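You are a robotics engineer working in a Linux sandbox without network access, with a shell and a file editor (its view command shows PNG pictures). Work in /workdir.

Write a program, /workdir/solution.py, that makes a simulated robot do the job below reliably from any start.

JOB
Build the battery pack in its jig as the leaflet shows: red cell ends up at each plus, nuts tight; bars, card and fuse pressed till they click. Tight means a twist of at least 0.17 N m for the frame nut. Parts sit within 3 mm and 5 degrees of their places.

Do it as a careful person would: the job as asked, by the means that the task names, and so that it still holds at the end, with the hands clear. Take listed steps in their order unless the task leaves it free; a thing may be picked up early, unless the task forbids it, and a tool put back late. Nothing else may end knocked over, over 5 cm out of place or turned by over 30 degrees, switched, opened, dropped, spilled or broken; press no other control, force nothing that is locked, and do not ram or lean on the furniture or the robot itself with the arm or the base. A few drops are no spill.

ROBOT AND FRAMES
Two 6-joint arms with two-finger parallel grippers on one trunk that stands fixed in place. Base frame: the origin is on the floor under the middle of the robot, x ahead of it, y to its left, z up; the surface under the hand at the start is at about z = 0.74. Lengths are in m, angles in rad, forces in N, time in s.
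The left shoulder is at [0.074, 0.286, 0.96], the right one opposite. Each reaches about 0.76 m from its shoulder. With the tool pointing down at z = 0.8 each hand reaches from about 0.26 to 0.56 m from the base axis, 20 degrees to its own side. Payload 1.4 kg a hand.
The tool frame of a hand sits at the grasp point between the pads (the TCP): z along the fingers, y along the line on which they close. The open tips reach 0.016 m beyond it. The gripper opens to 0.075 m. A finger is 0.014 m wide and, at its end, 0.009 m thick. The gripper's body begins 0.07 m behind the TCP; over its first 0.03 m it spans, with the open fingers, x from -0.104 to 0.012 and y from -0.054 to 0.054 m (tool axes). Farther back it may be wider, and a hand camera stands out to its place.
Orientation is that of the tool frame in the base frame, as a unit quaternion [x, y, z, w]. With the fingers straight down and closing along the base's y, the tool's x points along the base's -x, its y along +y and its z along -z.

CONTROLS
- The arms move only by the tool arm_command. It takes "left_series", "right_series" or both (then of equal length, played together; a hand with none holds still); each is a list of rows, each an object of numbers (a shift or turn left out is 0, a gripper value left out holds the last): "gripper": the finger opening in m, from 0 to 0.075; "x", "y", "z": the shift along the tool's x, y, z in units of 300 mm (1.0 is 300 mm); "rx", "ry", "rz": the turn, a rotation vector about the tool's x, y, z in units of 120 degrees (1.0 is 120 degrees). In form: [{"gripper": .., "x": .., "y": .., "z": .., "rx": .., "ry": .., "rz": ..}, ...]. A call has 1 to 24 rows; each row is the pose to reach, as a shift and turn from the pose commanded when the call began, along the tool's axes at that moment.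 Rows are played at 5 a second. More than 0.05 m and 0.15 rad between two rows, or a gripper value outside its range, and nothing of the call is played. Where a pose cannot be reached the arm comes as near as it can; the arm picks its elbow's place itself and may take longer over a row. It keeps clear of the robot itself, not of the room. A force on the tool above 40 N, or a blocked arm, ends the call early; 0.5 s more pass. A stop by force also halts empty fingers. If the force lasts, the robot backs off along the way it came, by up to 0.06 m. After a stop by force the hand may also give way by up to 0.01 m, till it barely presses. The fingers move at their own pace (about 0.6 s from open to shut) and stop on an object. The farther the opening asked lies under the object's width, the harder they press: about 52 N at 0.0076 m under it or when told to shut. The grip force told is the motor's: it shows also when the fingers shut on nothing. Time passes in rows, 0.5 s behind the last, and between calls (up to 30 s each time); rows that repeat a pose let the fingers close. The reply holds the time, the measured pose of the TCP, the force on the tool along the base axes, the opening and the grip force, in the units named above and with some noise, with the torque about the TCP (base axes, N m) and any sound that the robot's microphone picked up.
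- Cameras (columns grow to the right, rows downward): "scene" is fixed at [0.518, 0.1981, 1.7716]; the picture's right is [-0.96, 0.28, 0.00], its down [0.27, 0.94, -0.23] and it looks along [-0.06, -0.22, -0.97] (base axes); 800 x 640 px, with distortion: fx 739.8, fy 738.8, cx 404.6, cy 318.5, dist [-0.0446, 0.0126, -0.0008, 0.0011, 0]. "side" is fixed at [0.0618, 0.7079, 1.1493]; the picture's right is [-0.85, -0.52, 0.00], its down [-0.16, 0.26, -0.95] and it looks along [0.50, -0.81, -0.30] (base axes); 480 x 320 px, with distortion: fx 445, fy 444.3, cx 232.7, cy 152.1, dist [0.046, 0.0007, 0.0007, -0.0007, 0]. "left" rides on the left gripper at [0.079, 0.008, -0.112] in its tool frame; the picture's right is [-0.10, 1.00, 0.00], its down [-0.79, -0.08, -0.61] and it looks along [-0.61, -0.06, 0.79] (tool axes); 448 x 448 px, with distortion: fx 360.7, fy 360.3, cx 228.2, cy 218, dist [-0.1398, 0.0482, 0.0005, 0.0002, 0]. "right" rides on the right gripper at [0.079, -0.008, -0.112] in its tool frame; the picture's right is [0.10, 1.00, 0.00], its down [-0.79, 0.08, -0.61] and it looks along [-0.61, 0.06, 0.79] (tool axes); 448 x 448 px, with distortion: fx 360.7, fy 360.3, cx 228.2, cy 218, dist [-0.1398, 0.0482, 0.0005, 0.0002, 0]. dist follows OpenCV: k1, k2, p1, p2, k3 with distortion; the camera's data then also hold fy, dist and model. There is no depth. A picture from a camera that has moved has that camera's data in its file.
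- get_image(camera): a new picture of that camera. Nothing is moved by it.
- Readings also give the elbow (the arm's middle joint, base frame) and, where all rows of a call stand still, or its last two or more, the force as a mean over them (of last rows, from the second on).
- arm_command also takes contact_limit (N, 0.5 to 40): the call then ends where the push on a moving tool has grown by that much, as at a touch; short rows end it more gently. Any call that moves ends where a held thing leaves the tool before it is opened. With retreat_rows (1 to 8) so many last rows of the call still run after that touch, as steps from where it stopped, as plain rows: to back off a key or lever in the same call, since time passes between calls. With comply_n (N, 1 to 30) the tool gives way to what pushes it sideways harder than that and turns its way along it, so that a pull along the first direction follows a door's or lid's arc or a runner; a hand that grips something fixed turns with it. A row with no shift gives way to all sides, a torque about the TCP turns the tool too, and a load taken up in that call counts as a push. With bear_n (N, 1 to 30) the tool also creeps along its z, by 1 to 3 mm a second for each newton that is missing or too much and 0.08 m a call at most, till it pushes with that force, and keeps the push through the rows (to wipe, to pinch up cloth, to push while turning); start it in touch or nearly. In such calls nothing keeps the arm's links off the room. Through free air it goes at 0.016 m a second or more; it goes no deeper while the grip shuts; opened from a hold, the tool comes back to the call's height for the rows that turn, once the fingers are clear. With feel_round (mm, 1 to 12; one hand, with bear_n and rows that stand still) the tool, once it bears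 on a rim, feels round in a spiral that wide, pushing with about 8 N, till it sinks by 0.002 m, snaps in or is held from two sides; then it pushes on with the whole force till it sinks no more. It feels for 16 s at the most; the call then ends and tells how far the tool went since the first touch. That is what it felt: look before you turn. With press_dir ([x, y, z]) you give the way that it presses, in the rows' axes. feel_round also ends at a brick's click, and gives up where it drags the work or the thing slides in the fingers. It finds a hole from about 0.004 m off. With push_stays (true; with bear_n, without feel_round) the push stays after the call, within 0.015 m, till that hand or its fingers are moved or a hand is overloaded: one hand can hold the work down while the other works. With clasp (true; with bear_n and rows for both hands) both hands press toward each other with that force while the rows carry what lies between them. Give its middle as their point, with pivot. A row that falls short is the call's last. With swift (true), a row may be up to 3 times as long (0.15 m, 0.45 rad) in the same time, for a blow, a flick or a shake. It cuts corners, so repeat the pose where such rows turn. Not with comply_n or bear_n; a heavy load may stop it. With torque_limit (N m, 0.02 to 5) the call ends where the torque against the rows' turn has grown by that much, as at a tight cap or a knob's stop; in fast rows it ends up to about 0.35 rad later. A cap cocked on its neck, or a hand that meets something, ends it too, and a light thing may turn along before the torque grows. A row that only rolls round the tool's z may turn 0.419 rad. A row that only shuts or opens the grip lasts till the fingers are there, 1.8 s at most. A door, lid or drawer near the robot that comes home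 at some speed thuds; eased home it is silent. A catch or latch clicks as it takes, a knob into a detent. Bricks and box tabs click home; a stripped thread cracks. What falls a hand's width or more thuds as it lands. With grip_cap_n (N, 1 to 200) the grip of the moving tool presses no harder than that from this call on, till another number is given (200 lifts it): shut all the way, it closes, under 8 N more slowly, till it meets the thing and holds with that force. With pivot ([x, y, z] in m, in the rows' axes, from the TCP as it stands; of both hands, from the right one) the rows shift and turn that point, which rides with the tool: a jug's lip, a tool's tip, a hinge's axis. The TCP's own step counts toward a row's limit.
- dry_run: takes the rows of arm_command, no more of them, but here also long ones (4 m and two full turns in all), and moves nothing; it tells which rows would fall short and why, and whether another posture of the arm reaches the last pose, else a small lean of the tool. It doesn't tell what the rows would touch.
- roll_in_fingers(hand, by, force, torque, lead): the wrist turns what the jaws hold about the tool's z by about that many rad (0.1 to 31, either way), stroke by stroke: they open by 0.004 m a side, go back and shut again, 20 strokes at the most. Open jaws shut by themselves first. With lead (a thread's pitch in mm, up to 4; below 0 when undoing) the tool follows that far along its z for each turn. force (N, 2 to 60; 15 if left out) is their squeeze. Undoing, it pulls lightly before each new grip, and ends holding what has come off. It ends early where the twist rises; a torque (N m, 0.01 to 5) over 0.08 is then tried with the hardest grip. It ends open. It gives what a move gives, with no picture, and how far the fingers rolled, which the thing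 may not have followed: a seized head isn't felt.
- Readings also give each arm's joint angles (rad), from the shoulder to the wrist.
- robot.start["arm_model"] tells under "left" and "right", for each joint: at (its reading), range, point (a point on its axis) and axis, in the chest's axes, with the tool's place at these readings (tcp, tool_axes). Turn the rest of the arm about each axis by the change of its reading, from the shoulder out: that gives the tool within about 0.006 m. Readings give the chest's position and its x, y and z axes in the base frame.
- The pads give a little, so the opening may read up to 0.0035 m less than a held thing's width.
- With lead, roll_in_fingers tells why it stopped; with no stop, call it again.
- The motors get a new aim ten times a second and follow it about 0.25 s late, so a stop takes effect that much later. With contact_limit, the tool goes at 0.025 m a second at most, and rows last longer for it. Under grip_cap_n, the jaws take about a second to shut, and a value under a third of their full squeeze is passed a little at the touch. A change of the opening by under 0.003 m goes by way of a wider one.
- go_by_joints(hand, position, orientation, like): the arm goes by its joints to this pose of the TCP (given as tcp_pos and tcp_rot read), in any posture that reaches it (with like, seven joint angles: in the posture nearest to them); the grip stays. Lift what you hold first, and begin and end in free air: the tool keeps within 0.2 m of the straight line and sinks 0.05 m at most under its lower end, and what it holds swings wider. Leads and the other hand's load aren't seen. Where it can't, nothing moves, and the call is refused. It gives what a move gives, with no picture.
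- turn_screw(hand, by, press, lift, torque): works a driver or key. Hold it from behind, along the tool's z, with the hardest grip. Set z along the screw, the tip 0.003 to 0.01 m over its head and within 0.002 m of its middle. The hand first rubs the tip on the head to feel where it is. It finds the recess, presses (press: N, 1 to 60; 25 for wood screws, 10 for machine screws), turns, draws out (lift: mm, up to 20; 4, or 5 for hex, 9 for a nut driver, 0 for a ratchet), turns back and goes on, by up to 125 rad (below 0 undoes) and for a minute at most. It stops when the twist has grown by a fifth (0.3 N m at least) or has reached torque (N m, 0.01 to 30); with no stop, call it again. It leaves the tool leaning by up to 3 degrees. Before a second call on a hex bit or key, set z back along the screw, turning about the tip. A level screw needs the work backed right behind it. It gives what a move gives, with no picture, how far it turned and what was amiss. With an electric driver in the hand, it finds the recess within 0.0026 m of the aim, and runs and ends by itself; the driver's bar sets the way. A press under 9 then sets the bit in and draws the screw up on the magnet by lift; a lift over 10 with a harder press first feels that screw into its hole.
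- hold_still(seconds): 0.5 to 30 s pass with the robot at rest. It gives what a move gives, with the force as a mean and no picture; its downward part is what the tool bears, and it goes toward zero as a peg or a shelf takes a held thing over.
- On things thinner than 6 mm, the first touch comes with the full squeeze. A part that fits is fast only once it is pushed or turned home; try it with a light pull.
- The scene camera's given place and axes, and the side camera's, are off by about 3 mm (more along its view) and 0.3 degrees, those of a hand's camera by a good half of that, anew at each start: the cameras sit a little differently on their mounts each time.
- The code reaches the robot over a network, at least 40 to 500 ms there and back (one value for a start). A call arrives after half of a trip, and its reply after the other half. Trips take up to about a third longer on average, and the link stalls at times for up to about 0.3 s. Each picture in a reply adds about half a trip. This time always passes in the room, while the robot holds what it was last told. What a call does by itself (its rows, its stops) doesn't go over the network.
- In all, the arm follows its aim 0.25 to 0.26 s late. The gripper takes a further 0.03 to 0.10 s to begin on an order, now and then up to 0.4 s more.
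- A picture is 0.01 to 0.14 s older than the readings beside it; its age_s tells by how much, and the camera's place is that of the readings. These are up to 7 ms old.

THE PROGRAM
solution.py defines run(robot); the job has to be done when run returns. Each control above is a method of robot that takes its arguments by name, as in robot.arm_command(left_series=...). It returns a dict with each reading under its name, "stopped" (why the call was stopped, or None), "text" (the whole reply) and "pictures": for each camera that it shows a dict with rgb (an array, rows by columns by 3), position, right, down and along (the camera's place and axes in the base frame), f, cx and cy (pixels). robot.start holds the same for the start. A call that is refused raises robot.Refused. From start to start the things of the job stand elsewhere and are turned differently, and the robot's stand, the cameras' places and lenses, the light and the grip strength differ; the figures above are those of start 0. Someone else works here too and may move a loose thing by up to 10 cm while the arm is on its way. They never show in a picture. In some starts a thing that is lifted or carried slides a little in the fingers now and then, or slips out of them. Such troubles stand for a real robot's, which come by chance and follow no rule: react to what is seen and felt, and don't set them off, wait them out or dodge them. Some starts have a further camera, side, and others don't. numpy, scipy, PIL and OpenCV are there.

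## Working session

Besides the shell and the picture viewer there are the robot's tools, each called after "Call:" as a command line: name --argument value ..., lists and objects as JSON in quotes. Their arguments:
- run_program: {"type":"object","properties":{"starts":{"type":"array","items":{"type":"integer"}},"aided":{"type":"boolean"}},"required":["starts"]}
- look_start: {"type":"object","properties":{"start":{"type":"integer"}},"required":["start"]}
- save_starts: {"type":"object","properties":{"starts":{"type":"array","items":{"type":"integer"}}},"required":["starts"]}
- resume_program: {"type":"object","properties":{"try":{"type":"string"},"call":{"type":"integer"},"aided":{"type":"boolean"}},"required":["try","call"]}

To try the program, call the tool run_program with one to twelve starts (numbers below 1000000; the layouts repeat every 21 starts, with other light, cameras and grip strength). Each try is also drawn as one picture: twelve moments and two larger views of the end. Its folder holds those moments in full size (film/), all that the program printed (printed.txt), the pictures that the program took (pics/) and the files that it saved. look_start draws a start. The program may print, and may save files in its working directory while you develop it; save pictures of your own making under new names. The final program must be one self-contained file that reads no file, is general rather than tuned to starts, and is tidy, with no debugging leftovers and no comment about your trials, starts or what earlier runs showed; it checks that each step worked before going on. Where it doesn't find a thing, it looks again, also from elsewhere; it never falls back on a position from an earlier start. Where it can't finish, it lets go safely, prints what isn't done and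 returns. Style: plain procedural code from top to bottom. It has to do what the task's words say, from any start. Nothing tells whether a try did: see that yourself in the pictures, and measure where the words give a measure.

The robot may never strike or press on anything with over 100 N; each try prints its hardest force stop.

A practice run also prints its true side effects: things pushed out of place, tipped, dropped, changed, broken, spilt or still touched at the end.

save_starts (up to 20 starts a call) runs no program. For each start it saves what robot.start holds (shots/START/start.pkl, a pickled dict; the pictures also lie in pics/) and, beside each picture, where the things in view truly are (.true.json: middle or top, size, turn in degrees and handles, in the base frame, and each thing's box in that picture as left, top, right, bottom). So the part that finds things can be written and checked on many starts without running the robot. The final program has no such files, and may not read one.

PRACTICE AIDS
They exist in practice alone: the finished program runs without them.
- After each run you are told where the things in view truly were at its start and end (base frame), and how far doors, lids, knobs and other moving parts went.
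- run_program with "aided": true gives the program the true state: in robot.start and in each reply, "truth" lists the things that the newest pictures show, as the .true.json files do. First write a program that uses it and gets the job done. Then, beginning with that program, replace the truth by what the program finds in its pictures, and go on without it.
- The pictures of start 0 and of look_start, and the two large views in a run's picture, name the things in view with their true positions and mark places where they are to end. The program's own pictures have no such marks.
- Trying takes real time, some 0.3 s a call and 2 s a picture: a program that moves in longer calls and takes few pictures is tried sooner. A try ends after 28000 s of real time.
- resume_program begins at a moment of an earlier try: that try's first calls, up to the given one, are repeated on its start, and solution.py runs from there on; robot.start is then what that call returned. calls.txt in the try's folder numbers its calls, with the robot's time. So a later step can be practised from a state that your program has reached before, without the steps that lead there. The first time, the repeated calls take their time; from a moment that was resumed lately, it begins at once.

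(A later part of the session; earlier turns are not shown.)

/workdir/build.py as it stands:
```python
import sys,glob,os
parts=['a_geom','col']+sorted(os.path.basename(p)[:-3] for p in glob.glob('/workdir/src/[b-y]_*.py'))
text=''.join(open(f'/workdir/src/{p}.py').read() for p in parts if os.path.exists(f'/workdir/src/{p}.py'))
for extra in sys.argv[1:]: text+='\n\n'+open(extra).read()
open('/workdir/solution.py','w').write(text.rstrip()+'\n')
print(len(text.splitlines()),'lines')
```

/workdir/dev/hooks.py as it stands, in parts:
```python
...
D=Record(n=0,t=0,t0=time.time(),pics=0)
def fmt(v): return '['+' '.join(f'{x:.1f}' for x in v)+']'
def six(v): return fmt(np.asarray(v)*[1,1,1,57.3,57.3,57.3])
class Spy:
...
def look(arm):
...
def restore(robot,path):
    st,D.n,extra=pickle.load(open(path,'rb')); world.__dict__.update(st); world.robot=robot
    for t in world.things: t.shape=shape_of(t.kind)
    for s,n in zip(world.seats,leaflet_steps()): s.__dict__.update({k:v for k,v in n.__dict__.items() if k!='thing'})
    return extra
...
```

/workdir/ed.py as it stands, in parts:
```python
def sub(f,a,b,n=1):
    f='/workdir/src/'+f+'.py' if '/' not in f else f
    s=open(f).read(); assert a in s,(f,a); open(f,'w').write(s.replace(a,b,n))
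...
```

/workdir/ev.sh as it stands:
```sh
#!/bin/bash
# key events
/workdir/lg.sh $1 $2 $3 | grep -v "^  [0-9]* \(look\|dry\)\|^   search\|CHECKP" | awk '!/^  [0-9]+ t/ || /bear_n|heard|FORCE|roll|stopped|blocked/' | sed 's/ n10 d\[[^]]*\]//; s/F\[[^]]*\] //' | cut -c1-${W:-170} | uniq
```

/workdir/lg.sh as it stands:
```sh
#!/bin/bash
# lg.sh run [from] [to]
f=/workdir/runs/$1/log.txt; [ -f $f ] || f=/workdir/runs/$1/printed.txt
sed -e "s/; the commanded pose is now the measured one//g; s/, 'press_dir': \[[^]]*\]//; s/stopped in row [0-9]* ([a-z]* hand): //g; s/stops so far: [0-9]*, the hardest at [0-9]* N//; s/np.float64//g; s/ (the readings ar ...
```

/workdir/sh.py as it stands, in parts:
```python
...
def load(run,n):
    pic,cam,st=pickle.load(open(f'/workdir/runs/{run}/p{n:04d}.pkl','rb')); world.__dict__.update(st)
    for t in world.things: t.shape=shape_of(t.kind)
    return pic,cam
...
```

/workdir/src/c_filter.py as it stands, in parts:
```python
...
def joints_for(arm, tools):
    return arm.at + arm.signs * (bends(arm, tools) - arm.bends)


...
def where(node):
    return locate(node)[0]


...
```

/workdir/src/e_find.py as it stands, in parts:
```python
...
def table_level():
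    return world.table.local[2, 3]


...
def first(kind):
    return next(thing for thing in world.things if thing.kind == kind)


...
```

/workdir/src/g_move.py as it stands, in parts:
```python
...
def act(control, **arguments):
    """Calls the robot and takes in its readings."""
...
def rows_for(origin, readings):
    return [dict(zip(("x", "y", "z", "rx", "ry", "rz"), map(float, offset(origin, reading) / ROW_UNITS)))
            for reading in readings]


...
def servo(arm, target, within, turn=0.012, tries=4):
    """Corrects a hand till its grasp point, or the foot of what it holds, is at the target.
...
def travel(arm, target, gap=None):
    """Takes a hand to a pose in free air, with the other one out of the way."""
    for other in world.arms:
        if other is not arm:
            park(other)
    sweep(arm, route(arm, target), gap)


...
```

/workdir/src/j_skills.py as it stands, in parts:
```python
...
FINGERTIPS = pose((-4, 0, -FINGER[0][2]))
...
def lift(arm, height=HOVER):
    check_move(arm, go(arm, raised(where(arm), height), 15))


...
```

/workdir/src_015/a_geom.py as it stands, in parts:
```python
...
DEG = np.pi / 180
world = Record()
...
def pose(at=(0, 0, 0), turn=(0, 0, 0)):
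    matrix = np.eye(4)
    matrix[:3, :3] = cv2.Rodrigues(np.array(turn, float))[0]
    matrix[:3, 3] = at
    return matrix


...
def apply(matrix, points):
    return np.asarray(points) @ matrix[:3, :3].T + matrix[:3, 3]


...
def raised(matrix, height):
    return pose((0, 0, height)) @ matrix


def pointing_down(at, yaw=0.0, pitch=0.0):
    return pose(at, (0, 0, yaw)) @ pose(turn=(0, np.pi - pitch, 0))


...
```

```bash
cd /workdir; cat src/e_find.py; cat sh.py crop.py ed.py lib.py p1.py
```

```text
# ---------------------------------------------------------------- following the parts

def verdict(result):
    """True if a fit shows its part, False if the part is clearly not there, None if it cannot tell."""
    if result is None or result.share < 0.15:
        return None
    if result.support > 0.4 and result.colour > 0.25 and result.quality > 0.8:
        return True
    return False if result.share > 0.4 and (result.quality < 0.6 or result.support < 0.35) else None


def picture_floor(shot, thing):
    """What one picture cannot tell about a part, however many edges agree: its distance most of all."""
    ray = apply(np.linalg.inv(where(thing)), where(shot.camera)[:3, 3]) - thing.shape.middle
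    pixel = length(ray) / shot.focus[0]
    root = np.zeros((6, 7))
    root[:, :6] = np.diag(pixel * np.repeat([0.2, 0.3 / thing.shape.radius], 3))
    root[:3, 6] = ray * 0.2 * pixel / thing.shape.radius
    root = adjoint(pose(thing.shape.middle)) @ root
    return root @ root.T


def fit_part(shot, thing):
    slope, floor = relative_slope(thing, shot.camera), picture_floor(shot, thing)
    result = fit(shot, placed([thing]), placed(known(thing)), slope @ world.spread @ slope.T + floor)
    if result is not None:
        result.slope, result.floor = slope, floor
    return result


def track(shot, thing):
    """Fits one part and, if it is seen, takes the fit in."""
    result = thing.result = fit_part(shot, thing)
    if verdict(result):
        correct(result.slope, result.motion, result.floor, result.weight)
    return verdict(result)


def calibrate_camera(shot, arm):
    """Finds where a hand's camera sits from the outline of the fingers."""
    edges = np.array([np.r_[start + part * (end - start), (end - start) * 1.5 / length(end - start)]
                      for side in BOTH for line in [(FINGER_OUTLINE + (0, arm.gap / 2, 0)) * (1, side, 1)]
                      for start, end in zip(line, line[1:]) for part in evenly(0, 1, 1.5 / length(end - start))])
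    slope, floor = relative_slope(arm, arm.camera), np.diag([0.2, 0.2, 0.4, 0.002, 0.002, 0.002]) ** 2
    view, prior = np.linalg.inv(arm.camera.local), slope @ world.spread @ slope.T + floor
    motion = rough_search(shot, view, Record(edges=edges, probes=np.zeros((0, 3)), colours=np.zeros(0)), prior)
    motion, weight, support = fine_search(shot, view, edges, prior, motion)
    if support > 0.5:
        correct(slope, motion, floor, weight)
        shot.mask = robot_mask(shot)


def align(shot):
    """Finds roughly where the camera is from all that stands on the table."""
    things = [thing for thing in known() if thing.parent.kind != "arm"]
    slope, floor = relative_slope(things[0], shot.camera), np.diag(np.repeat([1.5, 0.006], 3) ** 2)
    result = fit(shot, placed(things), [], slope @ world.spread @ slope.T + floor)
    world.last = result
    if result is not None and result.support > 0.35:
        correct(slope, result.motion, floor, result.weight)


# ---------------------------------------------------------------- the table from above

CELL = 2
MAP_X, MAP_Y = np.arange(100, 950, CELL), np.arange(-650, 650, CELL)


def map_index(points):
    """The row and column of the table's maps at these points."""
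    return (points[..., :2] - np.float32((MAP_X[0], MAP_Y[0]))) / CELL


def table_level():
    return world.table.local[2, 3]


def plan_view(shot, height):
    """For each cell of the maps, the pixel that shows it if it lies so high above the table."""
    points = lattice(MAP_X, MAP_Y, [table_level() + height]).reshape(len(MAP_X), len(MAP_Y), 3)
    local = apply(np.linalg.inv(where(shot.camera)), points)
    return np.where((length(local[..., :2]) < 1.1 * local[..., 2])[..., None], project(shot, local), -9)


def silhouettes(shot, things, margin):
    mask = np.zeros_like(shot.mask)
    view = np.linalg.inv(where(shot.camera))
    for shape, place in placed(things):
        for corners in shape.corners:
            local = apply(view @ place, corners)
            if (length(local[:, :2]) < 1.2 * local[:, 2]).any():
                fill(mask, project(shot, local))
    return cv2.dilate(mask, np.ones((2 * margin + 1,) * 2, np.uint8))


def survey_table(shot):
    """Maps the table top, and the heights of what stands on it and is not a part of the job."""
    pixels = plan_view(shot, 0)
    in_view = sample(shot.mask, pixels, 1) == 0
    bare = in_view & (length(blur(sample(shot.tint, pixels), 1) - tint_of(TABLE_RGB)) < 0.075)
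    square = np.ones((3, 3), np.uint8)
    bare = cv2.morphologyEx(np.uint8(bare), cv2.MORPH_OPEN, square)
    if world.top is None:
        _, labels, sizes, _ = cv2.connectedComponentsWithStats(bare)
        world.top = np.zeros_like(bare)
        for label in np.flatnonzero(sizes[1:, 4] > 0.1 * sizes[1:, 4].max()) + 1:
            world.top[labels == label] = 1
        fill(world.top, np.argwhere(world.top)[:, ::-1])
    behind = np.cumsum(cv2.erode(world.top, square, iterations=10), 0) > 0
    strange = behind & in_view & (bare == 0) & (sample(silhouettes(shot, known(), 3), pixels) == 0)
    _, labels, sizes, _ = cv2.connectedComponentsWithStats(cv2.morphologyEx(np.uint8(strange), cv2.MORPH_OPEN, square))
    large = (labels > 0) & (sizes[labels, 4] * CELL ** 2 > 15000)
    ramp = LEAFLET_SLOPE * CELL * np.cumsum(np.maximum.accumulate(large, 0), 0)
    heights = np.maximum(ramp, np.where((labels > 0) & ~large, STRANGER_HEIGHT, 0))
    world.strangers = np.float32(np.where(in_view, heights, np.maximum(ramp, world.strangers)))
    world.leaflets = cv2.morphologyEx(np.uint8(large), cv2.MORPH_OPEN, square, iterations=15) | (ramp > 80)


LEAFLET_SLOPE = 1.9
STRANGER_HEIGHT = 70


def height_map(things):
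    """How high these parts reach above the table, cell by cell."""
    heights = np.zeros((len(MAP_X), len(MAP_Y)), np.float32)
    blocks = [apply(place, corners) for shape, place in placed(things) for corners in shape.corners]
    for block in sorted(blocks, key=lambda corners: corners[:, 2].max()):
        fill(heights, map_index(block)[:, ::-1], float(block[:, 2].max() - table_level()))
    return heights


def map_cells(points):
    cells = np.int32(map_index(points) + 0.5)
    return np.clip(cells[..., 0], 0, len(MAP_X) - 1), np.clip(cells[..., 1], 0, len(MAP_Y) - 1)


# ---------------------------------------------------------------- finding a part anew

ON_END, ON_BACK, ON_FACE, ON_HEAD = (0, 0, 0), (0, 90, 0), (0, -90, 0), (180, 0, 0)
FIXED = ("jig", "cell rack", "card rack")
# The ways in which each kind may lie, the usual one first.
RESTS = {kind: [ON_END] for kind in SOLIDS} | {"fuse": [ON_BACK], "card": [ON_BACK, ON_FACE], "frame": [ON_END, ON_BACK, ON_FACE]}
RESTS |= {kind: [ON_END, ON_BACK] for kind in SOLIDS if kind.endswith(("cell", "nut", "bar"))}


def resting(shape, turn):
    """The pose of a part that is turned so (in degrees), with its middle over the origin and lying on z = 0."""
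    place = pose(turn=np.array(turn) * DEG)
    low = min(apply(place, corners)[:, 2].min() for corners in shape.corners)
    return pose((*-apply(place, shape.middle)[:2], -low)) @ place


def stencil(shape, rest):
    """A part from straight above: its level, its edges and colours at about that level, and a ring round it."""
    eye = np.array([0.0, 0.0, 1e5])
    edges = facing_edges(shape, rest, eye)
    edges = edges[~is_hidden(eye, edges[:, :3], [(shape, rest)]) & (length(edges[:, 3:5]) > 0.1)]
    level = np.median(edges[:, 2])
    probes = apply(rest, shape.probes[:, :3])
    upward = (shape.probes[:, 3:] @ rest[2, :3] > 0.4) & (np.abs(probes[:, 2] - level) < 9)
    upward &= ~is_hidden(eye, probes, [(shape, rest)])
    hull = cv2.convexHull(np.float32(apply(rest, np.vstack(shape.corners))[:, :2]))
    around = lattice(*[np.arange(low - 7, high + 7, 2.0) for low, high in zip(hull.min(0)[0], hull.max(0)[0])])
    ring = around[[2.5 < -cv2.pointPolygonTest(hull, tuple(point), True) < 7 for point in around]]
    return level, edges[np.abs(edges[:, 2] - level) < 4], probes[upward, :2], shape.colours[upward], ring


def stencil_score(image, points, weights):
    """The weighted sum of the image at these points round each cell."""
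    cells = np.int32(np.round(points / CELL))
    half = np.abs(cells).max(0)
    kernel = np.zeros(2 * half + 1, np.float32)
    np.add.at(kernel, tuple((cells + half).T), weights)
    return cv2.filter2D(image, -1, kernel, borderType=cv2.BORDER_CONSTANT)


def likely_places(shot, thing, rest, count):
    """The poses in which a part that rests so is most like what the picture shows."""
    level, edges, probes, colours, ring = stencil(thing.shape, rest)
    pixels = plan_view(shot, level)
    taken = silhouettes(shot, [other for other in known(thing) if other.kind not in FIXED or thing.kind in FIXED], 0)
    free = sample(shot.mask | taken, pixels, 1) == 0
    allowed = free & (cv2.dilate(world.top, np.ones((9, 9), np.uint8)) > 0) & (world.leaflets == 0)
    if not allowed.any():
        return []
    window = tuple(slice(max(0, k.min() - 20), k.max() + 20) for k in np.nonzero(allowed))
    pixels, free, allowed = pixels[window], free[window], allowed[window]
    field = [blur(layer * free, 0.8) for layer in cv2.split(edge_field(sample(shot.rgb, pixels)))]
    maps = {colour: sample(colour_map(shot, colour), pixels) * free for colour in set(colours)}
    main = np.bincount(colours).argmax()
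    span = np.pi / 2 if thing.kind in FIXED else np.pi
    yaws = [0] if is_round(thing.kind) and abs(rest[2, 2]) > 0.9 else evenly(-span, span, max(6 / thing.shape.radius, 6 * DEG))
    best, best_yaw = np.full(free.shape, -1, np.float32), np.zeros(free.shape)
    for yaw in yaws:
        turn = pose(turn=(0, 0, yaw))[:2, :2].T
        size, angle = length(edges[:, 3:5]), 2 * (np.arctan2(edges[:, 4], edges[:, 3]) + yaw)
        score = sum(stencil_score(layer, edges[:, :2] @ turn, wave * size / size.sum())
                    for layer, wave in zip(field, (np.cos(angle), -np.sin(angle))))
        for colour, image in maps.items():
            points = probes[colours == colour]
            weights = np.full(len(points), (0.25 + 0.25 * (colour == main) * len(maps)) / len(points) / len(maps))
            if colour == main:
                points, weights = np.vstack([points, ring]), np.r_[weights, np.full(len(ring), -0.3 / len(ring))]
            score += stencil_score(image, points @ turn, weights)
        best_yaw[score > best] = yaw
        best = np.maximum(best, score)
    best[~allowed] = -1
    places = []
    for _ in range(count):
        row, column = np.unravel_index(best.argmax(), best.shape)
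        at = (MAP_X[window[0]][row], MAP_Y[window[1]][column], table_level())
        places.append((pose(at, (0, 0, best_yaw[row, column])) @ rest, level))
        cv2.circle(best, (int(column), int(row)), 6, -1, -1)
    return places


def homes_of(thing):
    """The places in the racks where such a part may stand."""
    if thing.kind.endswith("cell"):
        return [("cell rack", pose((x, y, 4))) for x, y in RACK_HOLES]
    return {"card": [("card rack", pose((-25, 0, 4.3), (0, 0.05, 0)))],
            "fuse": [("card rack", pose((29.3, 0, 5.9)))]}.get(thing.kind, [])


def first(kind):
    return next(thing for thing in world.things if thing.kind == kind)


def guesses(shot, thing, turns):
    """Where a part may be, as (parent, pose on it, doubt, head start)."""
    for kind, local in homes_of(thing):
        rack = first(kind)
        if rack.found and all(length(offset(where(rack) @ local, where(other))[:3]) > 8 for other in known(thing, rack)):
            yield rack, local, [0.8, 0.8, 0.3, 0.02, 0.03, 0.02], 0.1
    ground, eye = height_map([other for other in known(thing) if other.kind in FIXED]), where(shot.camera)[:3, 3]
    for turn in turns:
        for place, level in likely_places(shot, thing, resting(thing.shape, turn), 6):
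            height = float(ground[map_cells(apply(place, thing.shape.middle))])
            ray = eye - place[:3, 3] - (0, 0, level)
            yield (world.table, np.linalg.inv(where(world.table)) @ pose(ray * height / ray[2]) @ place,
                   [2, 2, 0.05, 0.001, 0.001, 0.1], -0.1 * (height > 0))


def is_possible(shot, thing, place):
    """A part cannot reach into another one. From afar, it is not taken to be where a near look missed it."""
    points = apply(place, (thing.shape.probes[:, :3] + thing.shape.middle) / 2)
    if shot.camera is world.scene and any(length(points.mean(0) - spot) < 12 for spot in thing.not_at):
        return False
    return all(is_inside(solid, apply(np.linalg.inv(where(other)), points), 0).mean() < 0.15
               for other in known(thing, thing.parent) for solid in other.shape.solids)


def search(shot, thing, turns, least):
    """Looks for a part all over a picture, in each of these ways of resting. If in vain, it stays as it was."""
    before, spread, results = (thing.parent, thing.local), world.spread.copy(), []
    for parent, local, doubt, head_start in guesses(shot, thing, turns):
        settle(thing, parent, local, doubt)
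        result = fit_part(shot, thing)
        if verdict(result) and result.share > 0.25 and is_possible(shot, thing, moved(where(thing), result.motion)):
            results.append((result.quality + head_start, parent, local, doubt, result))
    world.last = sorted(results, key=lambda entry: -entry[0])
    quality, *best = max(results, key=lambda entry: entry[0], default=[0])
    if quality > least:
        settle(thing, *best[:3])
        thing.found = thing.seen = bool(track(shot, thing))
    else:
        (thing.parent, thing.local), world.spread = before, spread
# usage: sh.py run n1 n2 ... : replays the looks and draws overlays (prefix r: raw)
from lib import *
def load(run,n):
    pic,cam,st=pickle.load(open(f'/workdir/runs/{run}/p{n:04d}.pkl','rb')); world.__dict__.update(st)
    for t in world.things: t.shape=shape_of(t.kind)
    return pic,cam
def relook(run,n):
    pic,cam=load(run,n)
    class Rb:
        def get_image(s,camera): return {'pictures':{camera:pic}}
    world.robot=Rb()
    return look(cam.parent) if cam.parent else develop(pic,cam)
if __name__=='__main__':
    ims=[]
    for a in sys.argv[2:]:
        shot=relook(sys.argv[1],int(a.lstrip('r'))); s=2 if shot.camera.parent else 1
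        im=cv2.resize(np.uint8(shot.rgb),None,fx=s,fy=s,interpolation=cv2.INTER_CUBIC) if a[0]=='r' else draw(shot,s)
        if len(sys.argv)>6: im=cv2.resize(im,None,fx=.7,fy=.7,interpolation=cv2.INTER_AREA)
        cv2.putText(im,a,(5,25),0,.8,(255,255,0),2); ims.append(im)
    save(grid(ims,2 if len(ims)<5 else 3),'/workdir/v/a.png')
# usage: crop.py run:n:x0:y0:size[:o] ...
from sh import *
ims=[]
for a in sys.argv[1:]:
    p=a.split(':'); run,n,x0,y0,sz=p[0],*map(int,p[1:5]); s=max(2,round(640/sz))
    if len(p)>5: shot=relook(run,n); im=draw(shot,s)
    else: pic,cam=load(run,n); im=cv2.resize(np.uint8(pic['rgb']),None,fx=s,fy=s,interpolation=cv2.INTER_CUBIC)
    im=im[y0*s:(y0+sz)*s,x0*s:(x0+sz)*s].copy(); cv2.putText(im,str(n),(5,25),0,.8,(255,255,0),2); ims.append(im)
save(grid(ims,min(3,len(ims))),'/workdir/v/a.png')
def sub(f,a,b,n=1):
    f='/workdir/src/'+f+'.py' if '/' not in f else f
    s=open(f).read(); assert a in s,(f,a); open(f,'w').write(s.replace(a,b,n))
def cut(f,a,b,new):
    f='/workdir/src/'+f+'.py' if '/' not in f else f
    s=open(f).read(); i=s.index(a); j=s.index(b,i+1) if b else len(s); open(f,'w').write(s[:i]+new+s[j:])
import pickle,time,sys,os,glob
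def source(parts):
    return ''.join(open(f'/workdir/src/{p}.py').read() for p in parts)
PARTS=['a_geom','col']+sorted(os.path.basename(p)[:-3] for p in glob.glob('/workdir/src/[b-y]_*.py'))
for p in PARTS: exec(compile(open(f'/workdir/src/{p}.py').read(),p+'.py','exec'))
from PIL import Image
np.set_printoptions(linewidth=200,suppress=True,precision=2)
def save(a,p): Image.fromarray(a).save(p)
def grid(ims,n):
    h=max(i.shape[0] for i in ims); w=max(i.shape[1] for i in ims)
    out=np.zeros((h*((len(ims)+n-1)//n),w*n,3),np.uint8)
    for k,i in enumerate(ims): out[(k//n)*h:(k//n)*h+i.shape[0],(k%n)*w:(k%n)*w+i.shape[1]]=i
    return out
def getviews(run):
    L,s=pickle.load(open(f'/workdir/runs/{run}/log.pkl','rb')); V=[]
    for l in L:
        if 'pic' in l[2]:
            c=dict(l[2]['pic']); c['name']=l[1]['camera']; c['state']=l[2]['state']; V.append(c)
    return V,s
def logged(c):
    for a in world.arms:
        note_pose(a,camera_pose(c)@np.linalg.inv(a.mount) if a.name==c['name'] else read_pose(c['state'],a.name)); a.gap=1000*c['state'][a.name+'_finger_gap']
    return develop(c,world.scene if c['name']=='scene' else [a for a in world.arms if a.name==c['name']][0].camera)
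def draw(shot,s=2,extra=()):
    im=cv2.resize(np.uint8(shot.rgb),None,fx=s,fy=s,interpolation=cv2.INTER_CUBIC)
    cs,_=cv2.findContours(cv2.resize(shot.mask,None,fx=s,fy=s),cv2.RETR_LIST,cv2.CHAIN_APPROX_NONE); cv2.drawContours(im,cs,-1,(0,255,255),1)
    pl=placed(known())+list(extra)
    if pl:
        sg=in_sight(shot,where(shot.camera),pl,pl)
        for p in pixels_of(shot,sg.edges[:,:3]): cv2.circle(im,tuple(np.round(((p+.5)*s-.5)*16).astype(int)),9,(255,0,255),-1,cv2.LINE_AA,4)
    return im
def logrun(k): return getviews(f'008_start{k}' if k<12 else f'009_start{k}')
from lib import *
class Rb:
    def dry_run(self,**k): return {'text':'every row'}
for k in map(int,sys.argv[1:]):
    world.__dict__.update(pickle.load(open(f'v/w{k}.pkl','rb'))); world.robot=Rb()
    done=[]; out=[]; t0=time.time()
    pit=lambda M:round(np.arctan2(-M[2,0],-M[2,2])/DEG)
    for s in leaflet_steps():
        c=[t for t in known(*done) if t.kind==s.kind]
        if not c: out.append(s.kind+' MISSING'); continue
        t=c[0]
        for n in range(4):
            p=choose_leg(c,s)
            if p: break
            try: arm,tool,shift=plan_drag(t)
            except Trouble as e: out.append(str(e)); break
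            M=where(t)@tool; out.append(f'DRAG {s.kind} {where(t)[:2,3].round()} {arm.name} {shift[:2].round()} p{pit(M)} y{np.arctan2(-M[1,0],-M[0,0])/DEG:.0f}'); t.local=pose(shift)@t.local
        if p:
            t=p.thing
            if p.cost>4: out.append(f"{s.kind} {''.join('LR'[l[2]] for l in p.legs)} {p.cost:.0f} p{pit(where(t)@p.grip)}/{pit(pose_of(p.spot)@p.grip)}"+(f" roll{(where(t)@p.grip)[2,1]*57:.0f}" if abs((where(t)@p.grip)[2,1])>.08 else ''))
        done.append(t); settle(t,first(s.base),s.local,np.zeros(6))
    print(k,where(first('jig'))[:2,3].round(),f'{time.time()-t0:.0f}s',' | '.join(out),flush=True)
```

View /workdir/start0/pics/000_scene.png

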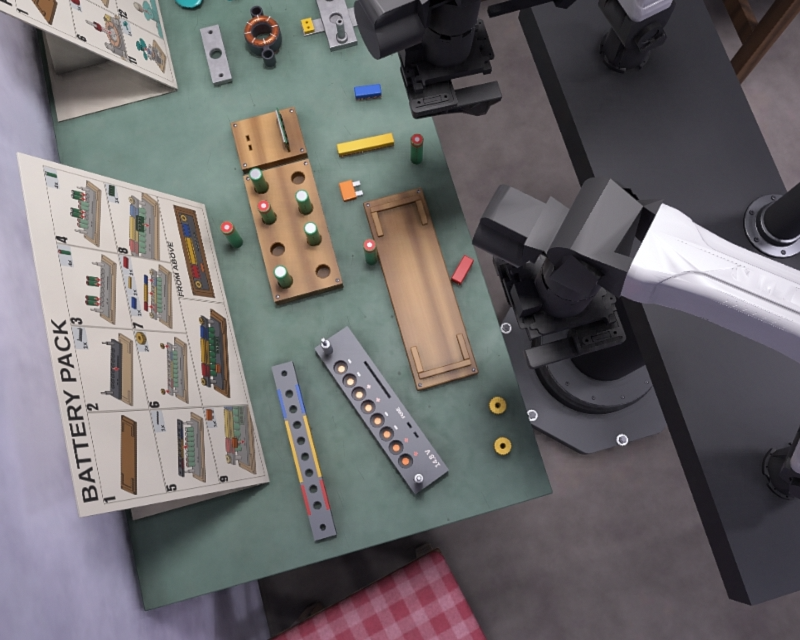

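```bash
cd /workdir; W=150 ./ev.sh 016_start22 | head -90
```

```text
PICK holder left at[494.8 218.1 742.1] cost 0.2 legs 1 pitch 15/15 pad[0.0 0 11.0]
      from [-0.1 -0.3 8.5]
  36 t88 l got[0.1 -0.2 -8.3] gap55.5 {'bear_n': 6} 
      to   [0.2 -0.7 0.8]
      out 0.9 holder [0.6 -0.2 0.7] [0.1 0 0]
      out 1.0 holder [0.5 -0.1 0.7] [0.0 0.4 0]
PICK card right at[501.3 -237.1 747.6] cost 4.7 legs 1 pitch 21/23 pad[-6.0 0 30.0]
      from [0.0 0.3 15.5]
  62 t124 r got[2.2 -0.8 -3.2] gap58.6 {'bear_n': 6} 
      to   [2.6 -0.5 12.7]
      out 14.1 card [1.9 1.3 14.0] [-0.3 0.7 -0.2]
      from [1.9 1.3 14.0]
  64 t141 r got[-1.2 -7.3 -1.9] gap58.6 {'bear_n': 6, 'feel_round': 5}   [0005, 0076, 0002]
      to   [2.7 -6.0 13.1]
      out 15.7 card [6.1 -4.6 14.6] [1.8 -6.6 0.8]
      from [0.4 0.2 14.8]
  74 t153 r got[1.3 0 -2.4] gap58.6 {'bear_n': 6} 
      to   [2.2 -0.2 12.6]
      out 13.8 card [2.2 0.5 13.6] [-0.3 0.5 -0.3]
      from [2.2 0.5 13.6]
  76 t170 r got[-6.8 4.9 -2.3] gap58.6 {'bear_n': 6, 'feel_round': 5}   [005, 0037, 0013]
      to   [-2.7 4.8 11.9]
      out 13.5 card [0.7 3.4 13.0] [-0.8 -2.6 -1.3]
      from [-0.2 -1.3 14.0]
  88 t183 r got[0.5 -0.6 -1.3] gap58.6 {'bear_n': 6} 
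      to   [0.7 -2.5 12.8]
      out 14.2 card [-0.4 -1.8 14.0] [-0.4 0.8 -0.1]
      from [-0.4 -1.8 14.0]
  90 t201 r got[-3.6 -5.5 -2.3] gap58.6 {'bear_n': 6, 'feel_round': 5}   [0017, 0074, 0006]
      to   [-1.9 -7.0 12.6]
      out 13.7 card [1.9 -8.8 13.3] [0.5 -2.2 3.1]
      from [-0.1 -0.4 14.6]
  103 t215 r got[0.5 0 -2.2] gap58.6 {'bear_n': 6} 
      to   [0.5 -0.7 12.5]
      out 13.7 card [0.4 -0.8 13.5] [-0.5 0.9 -0.1]
      from [0.4 -0.8 13.5]
  105 t233 r got[-1.7 -7.9 -1.7] gap58.6 {'bear_n': 6, 'feel_round': 5}   [0006, 0086, 0003]
      to   [0.2 -7.4 12.6]
      out 14.2 card [2.2 -7.8 13.6] [1.2 -0.8 1.3]
the card does not go into its place
      from [-1.0 -0.1 14.6]
  120 t253 r got[-0.6 0.3 -11.6] gap58.6 {'bear_n': 6} 
      to   [-1.2 0.4 3.1]
      out 4.0 card [-0.8 0.6 3.7] [0.5 -0.7 -0.2]
PICK card right at[501.4 -236.1 749.3] cost 2.1 legs 1 pitch 36/37 pad[0 0 30.0]
  135 t272 r n17 d[-146.0 239.5 10.2] got[-146.9 241.0 20.0] gap0.0  the held thing left the tool heard: thud, thud, thud, thud the 
the card slipped out of the fingers
  136 t273 l n2 d[0.0 0 0] got[0.0 0 0] gap62.5   heard: thud
the card slipped out of the fingers
LOSE card [349.8 12.4 826.4]
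the card cannot be reached
SEAT card False
DRAG fuse right [611.7 -206.9 746.8] shift [-25.9 -96.6 0] z [ 0.62 -0.17 -0.77] x [-0.74  0.2  -0.64]
  173 t325 r got[7.0 0 -2.2] gap0.0 {'bear_n': 5} 
  174 t329 r n17 d[-26.0 -94.4 -0.3] got[-21.5 -90.5 -9.4] gap0.0 {'bear_n': 5} 
PICK fuse right at[589.4 -299.7 747.0] cost 19.2 legs 2 pitch 23/22 pad[-5.5 0 22.0]
LOSE fuse [589.4 -299.7 747.0]
the fuse is not where it was
PICK fuse right at[556.3 -236.6 749.0] cost 2.3 legs 1 pitch 37/37 pad[0.0 0 22.0]
LOSE fuse [556.4 -236.7 749.0]
the fuse is not where it was
no fuse is to be seen
the fuse cannot be reached
SEAT fuse False
```

```bash
cd /workdir; W=150 ./ev.sh 016_start23 | head -70
```

```text
PICK holder left at[485.6 225.4 733.3] cost 0.2 legs 1 pitch 7/8 pad[0 0 11.0]
      from [-0.2 0.3 8.4]
  37 t99 l got[0.1 1.2 -6.9] gap55.4 {'bear_n': 6} 
      to   [-0.1 1.3 1.5]
      out 1.8 holder [1.1 1.2 1.4] [0.2 -0.1 0]
      out 1.0 holder [0.3 0.7 0.7] [0.1 0.3 0.1]
PICK card right at[502.9 -230.7 737.4] cost 2.2 legs 1 pitch 27/30 pad[-3.0 0 30.0]
      from [0.1 -0.1 13.9]
  60 t140 r got[0.3 -0.4 -1.4] gap58.7 {'bear_n': 6} 
      to   [0.6 -0.7 12.8]
      out 14.0 card [-0.6 -0.2 13.9] [0 1.7 0.3]
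      from [-0.6 -0.2 13.9]
  62 t158 r got[-8.0 -4.6 -1.5] gap58.7 {'bear_n': 6, 'feel_round': 5}  right hand out of reach, approached as far as t
      to   [-4.9 -4.9 12.3]
      out 14.1 card [1.6 -7.0 13.7] [0.2 -6.1 0.5]
      from [-0.2 0.1 14.8]
  72 t172 r got[0.2 0.7 -14.6] gap58.7 {'bear_n': 6} 
      to   [0 0.3 0.7]
      out 1.4 card [-2.3 0.3 1.2] [0.0 3.9 -0.1]
      from [-2.3 0.3 1.2]
  74 t176 r got[0.9 -0.2 -6.4] gap58.7 {'bear_n': 28} 
      to   [-0.8 -0.5 -5.0]
  75 t177 r n3 d[0.0 0 0] got[1.0 2.9 -3.0] gap71.0  FORCE 40 N  FORCE 40 N
      out 0.5 card [-0.6 0.3 0.2] [0.2 5.4 -0.4]
the card does not sit in its place
PICK card right at[353.8 16.8 750.5] cost 3.7 legs 1 pitch 31/37 pad[-6.0 0 30.0]
      from [0 0.3 15.0]
  103 t210 r got[1.7 -0.6 -2.7] gap58.8 {'bear_n': 6}  
      to   [1.6 -0.1 12.8]
      out 14.2 card [1.4 0.8 13.9] [-0.3 -1.4 0.3]
      from [1.4 0.8 13.9]
  105 t228 r got[1.2 -2.8 -0.9] gap58.8 {'bear_n': 6, 'feel_round': 5}  right hand out of reach, approached as far as th
      to   [4.5 -1.1 12.5]
      out 14.9 card [6.3 -1.7 14.1] [1.4 -3.8 -0.1]
      from [-0.2 0.4 15.1]
  114 t240 r got[4.1 1.5 -3.2] gap58.8 {'bear_n': 6}  
      to   [4.5 2.0 12.4]
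      out 13.9 card [2.2 2.0 13.8] [0.2 1.7 -0.3]
      from [2.2 2.0 13.8]
  116 t258 r got[-1.1 -1.4 -1.4] gap58.8 {'bear_n': 6, 'feel_round': 5}  right hand out of reach, approached as far as th
      to   [3.2 1.2 12.0]
      out 14.7 card [8.6 -1.1 13.8] [1.3 -3.7 -1.2]
      from [0.4 0.3 14.6]
  129 t275 r got[4.4 0.9 -3.1] gap58.8 {'bear_n': 6}  
      to   [6.1 1.0 12.0]
      out 13.9 card [6.9 1.1 13.7] [0.1 -2.3 -0.2]
      from [6.9 1.1 13.7]
  131 t293 r got[-1.2 -2.7 -0.8] gap58.8 {'bear_n': 6, 'feel_round': 5}  right hand out of reach, approached as far as th
      to   [7.0 -0.7 12.1]
      out 14.9 card [10.7 -2.7 13.9] [1.5 -5.5 -0.6]
      from [0 -0.3 14.7]
  142 t307 r got[1.1 0.2 -3.5] gap58.8 {'bear_n': 6}  
      to   [1.5 -0.2 11.7]
      out 13.7 card [1.6 -0.2 13.5] [-0.1 -1.6 -0.2]
      from [1.6 -0.2 13.5]
  144 t325 r got[0.2 -0.1 -1.3] gap58.8 {'bear_n': 6, 'feel_round': 5}  right hand out of reach, approached as far as th
      to   [3.5 0 11.8]
      out 14.2 card [5.6 -2.3 13.7] [0.6 -3.9 -1.2]
the card does not go into its place
      from [0.1 -0.2 14.4]
  156 t343 r got[7.1 0.2 -2.0] gap58.8 {'bear_n': 6}  
      to   [8.7 -0.5 12.7]
      out 13.8 card [10.4 -1.5 13.6] [-0.2 -2.5 -0.5]
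      from [10.4 -1.5 13.6]
  158 t361 r got[-4.8 -6.7 -1.3] gap58.8 {'bear_n': 6, 'feel_round': 5}   [0036, 0064, 0015] 
      to   [8.1 -6.8 11.9]
      out 13.7 card [10.0 -7.7 13.2] [0 -8.2 0.9]
      from [-0.2 0.4 14.6]
  170 t377 r got[8.7 0.3 -3.6] gap58.8 {'bear_n': 6}  
      to   [10.3 1.4 11.8]
```

```bash
cd /workdir; python - <<'E'
from ed import *
sub('/workdir/dev/hooks.py',"def fmt(v)","""import builtins
LOG=open('log.txt','a',buffering=1)
def print(*a,**k): builtins.print(*a,**{**k,'file':LOG})
def say(*a): print(*a); builtins.print(*a)
def fmt(v)""")
E
ls runs/016_start22/ | grep ck; ls runs/016_start23/ | grep ck;  ls runs/016_start21/ | grep ck; ls runs/016_start30/ | grep ck; head -c 1500 runs/016_start22/calls.txt; ./lg.sh 016_start22 42 66; for r in runs/014_* runs/015_*; do echo $r; done
```

```text
ck0016.pkl
ck0040.pkl
ck0166.pkl
ck0258.pkl
ck0016.pkl
ck0041.pkl
ck0252.pkl
ck0302.pkl
ck0016.pkl
ck0051.pkl
ck0115.pkl
ck0164.pkl
ck0016.pkl
ck0038.pkl
ck0359.pkl
ck0402.pkl
1 4.1 s arm_command
2 6.3 s arm_command
3 6.5 s get_image
4 30.6 s arm_command
5 30.8 s get_image
6 34.1 s arm_command
7 34.3 s get_image
8 39.6 s arm_command
9 39.8 s get_image
10 43.7 s arm_command
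11 47.2 s arm_command
12 47.3 s get_image
13 51.1 s arm_command
14 51.2 s get_image
15 56.4 s arm_command
16 56.5 s get_image
17 57.3 s get_image
18 61.6 s arm_command
19 67.0 s arm_command
20 67.1 s get_image
21 69.0 s arm_command
22 69.2 s get_image
23 71.0 s arm_command
24 72.0 s arm_command
25 73.5 s arm_command
26 74.9 s arm_command
27 77.9 s arm_command
28 78.1 s get_image
29 79.8 s arm_command
30 80.0 s get_image
31 81.5 s arm_command
32 82.5 s arm_command
33 83.5 s arm_command
34 84.6 s arm_command
35 85.6 s arm_command
36 88.3 s arm_command
37 88.4 s get_image
38 90.3 s arm_command
39 91.8 s arm_command
40 92.0 s get_image
41 92.6 s get_image
42 94.0 s dry_run
43 94.2 s dry_run
44 94.3 s dry_run
45 94.5 s dry_run
46 94.6 s dry_run
47 100.3 s arm_command
48 104.0 s arm_command
49 104.2 s get_image
50 106.2 s arm_command
51 106.3 s get_image
52 108.2 s arm_command
53 109.7 s arm_command
54 111.1 s arm_command
55 115.6 s arm_command
56 115.8 s get_image
57 117.7 s arm_command
58 118.7 s arm_command
59 118.8 s get_image
60 120.3 s arm_command
61 121.3 s arm_command
62 124.0 s arm_command
63 124.1 s get_image
64 141.4 s arm_command
65 141.6 s get_image
66 143.3 s arm_command
67 143.4 s get_image
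68 145.0 s arm_command
69 146.1 s arm_command
70 147.1 s arm_command
71 147.3 s g  42 dry right hand would fall short: row 4 (row 4: the arm would meet the other arm; short by 0.14 m and 0.2
  43 dry right hand would fall short: row 4 (row 4: the arm would meet the other arm; short by 0.13 m and 0.2
  44 dry right hand would fall short: row 4 (row 4: the arm would meet the other arm; short by 0.151 m and 0.
  45 dry right hand would fall short: row 4 (row 4: the arm would meet the other arm; short by 0.15 m and 0.3
  46 dry right hand would fall short: row 4 (row 4: the arm would meet the other arm; short by 0.164 m and 0.
PICK card right at[501.3 -237.1 747.6] cost 4.7 legs 1 pitch 21/23 pad[-6.0 0 30.0]
  47 t100 l n23 d[-157.0 491.3 168.6] got[-157.3 490.8 171.6] F[1.8 2.1 0.4] gap62.5  
  48 t104 r n13 d[291.1 270.0 -163.7] got[289.9 272.5 -161.0] F[-0.1 -0.3 1.9] gap75.0  
  49 look r hand [1.4 -0.9 0.1 -0.1 0.3 0.4] card 0.70/0.69[0.6 0.1 0.2 0 -0.5 0] plus cell 0.91/0.64[-0.5 -0.2 0 -0.1 0.6 0]
  50 t106 r n4 d[2.4 -1.6 -22.2] got[3.4 -1.1 -20.5] F[0.5 0.4 1.5] gap75.0  
  51 look r hand [0.6 1.2 0.5 -0.2 0.1 0] 
  52 t108 r n4 d[-1.0 -1.8 -21.1] got[-1.2 -1.2 -20.4] F[-0.9 0.2 0.3] gap75.0  
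  53 t110 r n3 d[0 0 0] got[0.7 -1.2 0] F[-2.7 0.9 2.1] gap58.6  
  54 t111 r n4 d[0.4 0 39.9] got[-0.1 0.4 36.1] F[0.4 0.4 -0.8] gap58.6  
  55 t116 r n17 d[-147.1 241.5 11.3] got[-147.5 241.5 13.0] F[-1.0 0.6 1.4] gap58.6  
  56 look r hand [0.5 1.7 -1.0 -0.4 -0.1 0.1] holder 0.86/0.69[0.7 -0.7 0.2 0.1 0.2 0.3] card 0.72/0.82[-2.1 0 -0.4 0 5.9 0.1]
  57 t118 r n3 d[0.5 -2.5 -19.5] got[0.1 -3.2 -21.6] F[1.4 2.4 -0.3] gap58.6  
  58 t119 r n2 d[0.4 0.9 2.3] got[0.7 1.1 1.2] F[0.2 0 -2.2] gap58.6  
  59 look r hand [-0.5 -1.4 1.0 0 0.1 0.1] card 0.78/0.75[-0.7 -0.1 0 -0.2 1.3 -0.1]
  60 t120 r n2 d[-1.2 1.0 -1.0] got[-1.7 0.6 0.1] F[1.0 1.5 -0.7] gap58.6  
  61 t121 r n2 d[0.6 0.4 -1.1] got[0.5 0.6 -0.3] F[0.1 -0.4 0.1] gap58.6  
      from [0.0 0.3 15.5]
  62 t124 r n10 d[0.0 0 0] got[2.2 -0.8 -3.2] F[-2.0 0.4 6.6] gap58.6 {'bear_n': 6} 
      to   [2.6 -0.5 12.7]
  63 look r hand [-0.5 1.8 -1.2 -0.2 -0.2 0] card 0.73/0.76[-0.6 -0.1 0 -0.2 2.2 -0.2]
      out 14.1 card [1.9 1.3 14.0] [-0.3 0.7 -0.2]
      from [1.9 1.3 14.0]
  64 t141 r n10 d[0 0 0] got[-1.2 -7.3 -1.9] F[1.2 0.9 9.7] gap58.6 {'bear_n': 6, 'feel_round': 5}   [0005, 0076, 0002]
      to   [2.7 -6.0 13.1]
  65 look r hand [-1.9 1.3 -0.6 -0.1 -0.3 0.3] card 0.62/0.73[1.9 0.1 -0.2 0.1 -3.7 0]
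      out 15.7 card [6.1 -4.6 14.6] [1.8 -6.6 0.8]
      out 15.7 card [6.1 -4.6 14.6] [1.8 -6.6 0.8]
  66 t143 r n2 d[0.1 0 9.0] got[-6.3 -5.5 1.6] F[1.4 0.6 0.7] gap58.6  
runs/014_start10
runs/014_start2
runs/014_start9
runs/015_start2
runs/015_start9
```

```bash
cd /workdir; python - <<'E'
import json
j=json.load(open('start0/pics/000_scene.true.json')) if __import__('os').path.exists('start0/pics/000_scene.true.json') else json.load(open('shots/0/pics/000_scene.true.json'))
for t in (j if isinstance(j,list) else j.get('things',j)): print(str(t)[:230])
E
python crop.py 016_start22:59:120:40:210:o 016_start22:63:120:40:210:o 016_start22:63:120:40:210
```

```text
Traceback (most recent call last):
  File "<stdin>", line 2, in <module>
FileNotFoundError: [Errno 2] No such file or directory: 'shots/0/pics/000_scene.true.json'
```

View /workdir/v/a.png

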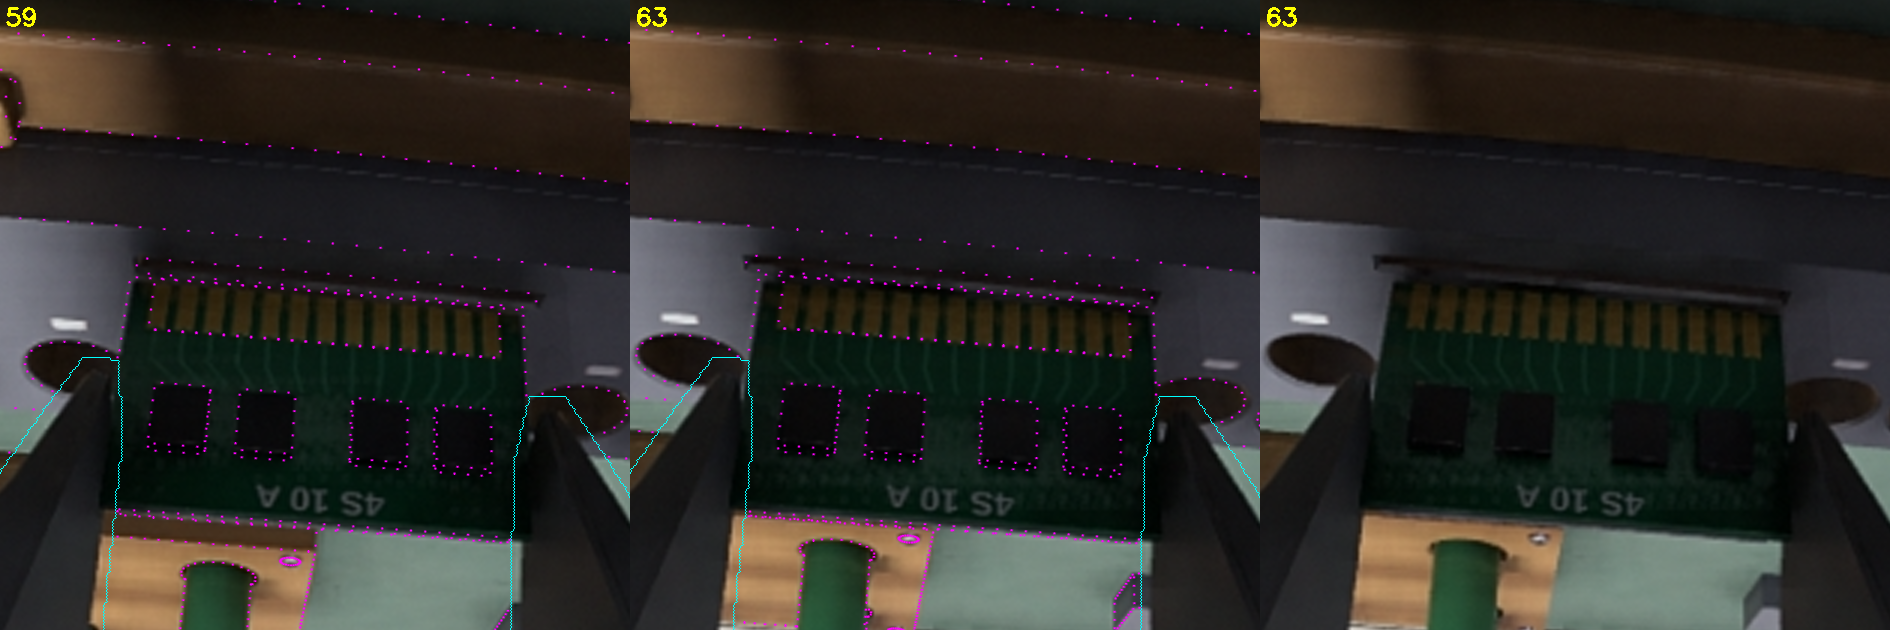

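```bash
cd /workdir; cat > dev/comp.py <<'E'
def run(robot):
    robot=Spy(robot); restore(robot,'/workdir/runs/016_start22/ck0040.pkl')
    out=[]
    try:
        arm=world.arms[1]; holder=first('holder')
        for pitch,at in ((30,(-8,-100)),(0,(-8,-100)),(50,(-8,-100))):
            top=apply(where(holder),(at[0],at[1],17.7)); top=np.array([420,-60,table_level()]) if False else top
            top=apply(where(holder),(-5,-35,17.7))
            tool=pointing_down(top,0,pitch*DEG)@FINGERTIPS
            travel(arm,raised(tool,30),0); look(arm); servo(arm,raised(tool,5),1.5)
            told=arm.read.copy(); rec=[]
            steps=[(0,0,-1.5)]*14+[(0,2,0)]*2+[(0,-2,0)]*4+[(0,2,0)]*2+[(2,0,0)]*2+[(-2,0,0)]*4+[(2,0,0)]*2+[(0,0,1.5)]*14
            for s in steps:
                new=pose(s)@told; r=act('arm_command',right_series=rows_for(told,[new]*3)); told=new
                rec.append((told.copy(),arm.read.copy(),r['right_joint angles'],r['right_wrist_force'],r['right_moment']))
                print('     e',fmt((told-arm.read)[:3,3]),'read',fmt(arm.read[:3,3]-rec[0][1][:3,3]),'dq',(joints_for(arm,told)-joints_for(arm,arm.read))*1000)
                if r['stopped']: break
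            out.append(rec); lift(arm)
        pickle.dump((out,arm),open('comp.pkl','wb'))
    except Exception: traceback.print_exc(file=__import__('sys').stdout)
E
python build.py dev/hooks.py dev/comp.py
```

```text
1877 lines
```

Call:
resume_program --try "016_start22" --call 40

```text
start 22: the program ran to its end; ended at 246 s after 116 calls; force stops 1, the hardest at 41 N; side effects: none; picture: runs/017_start22/film.png
truly, at the start (base frame, m): 
truly, at the end (base frame, m):
```

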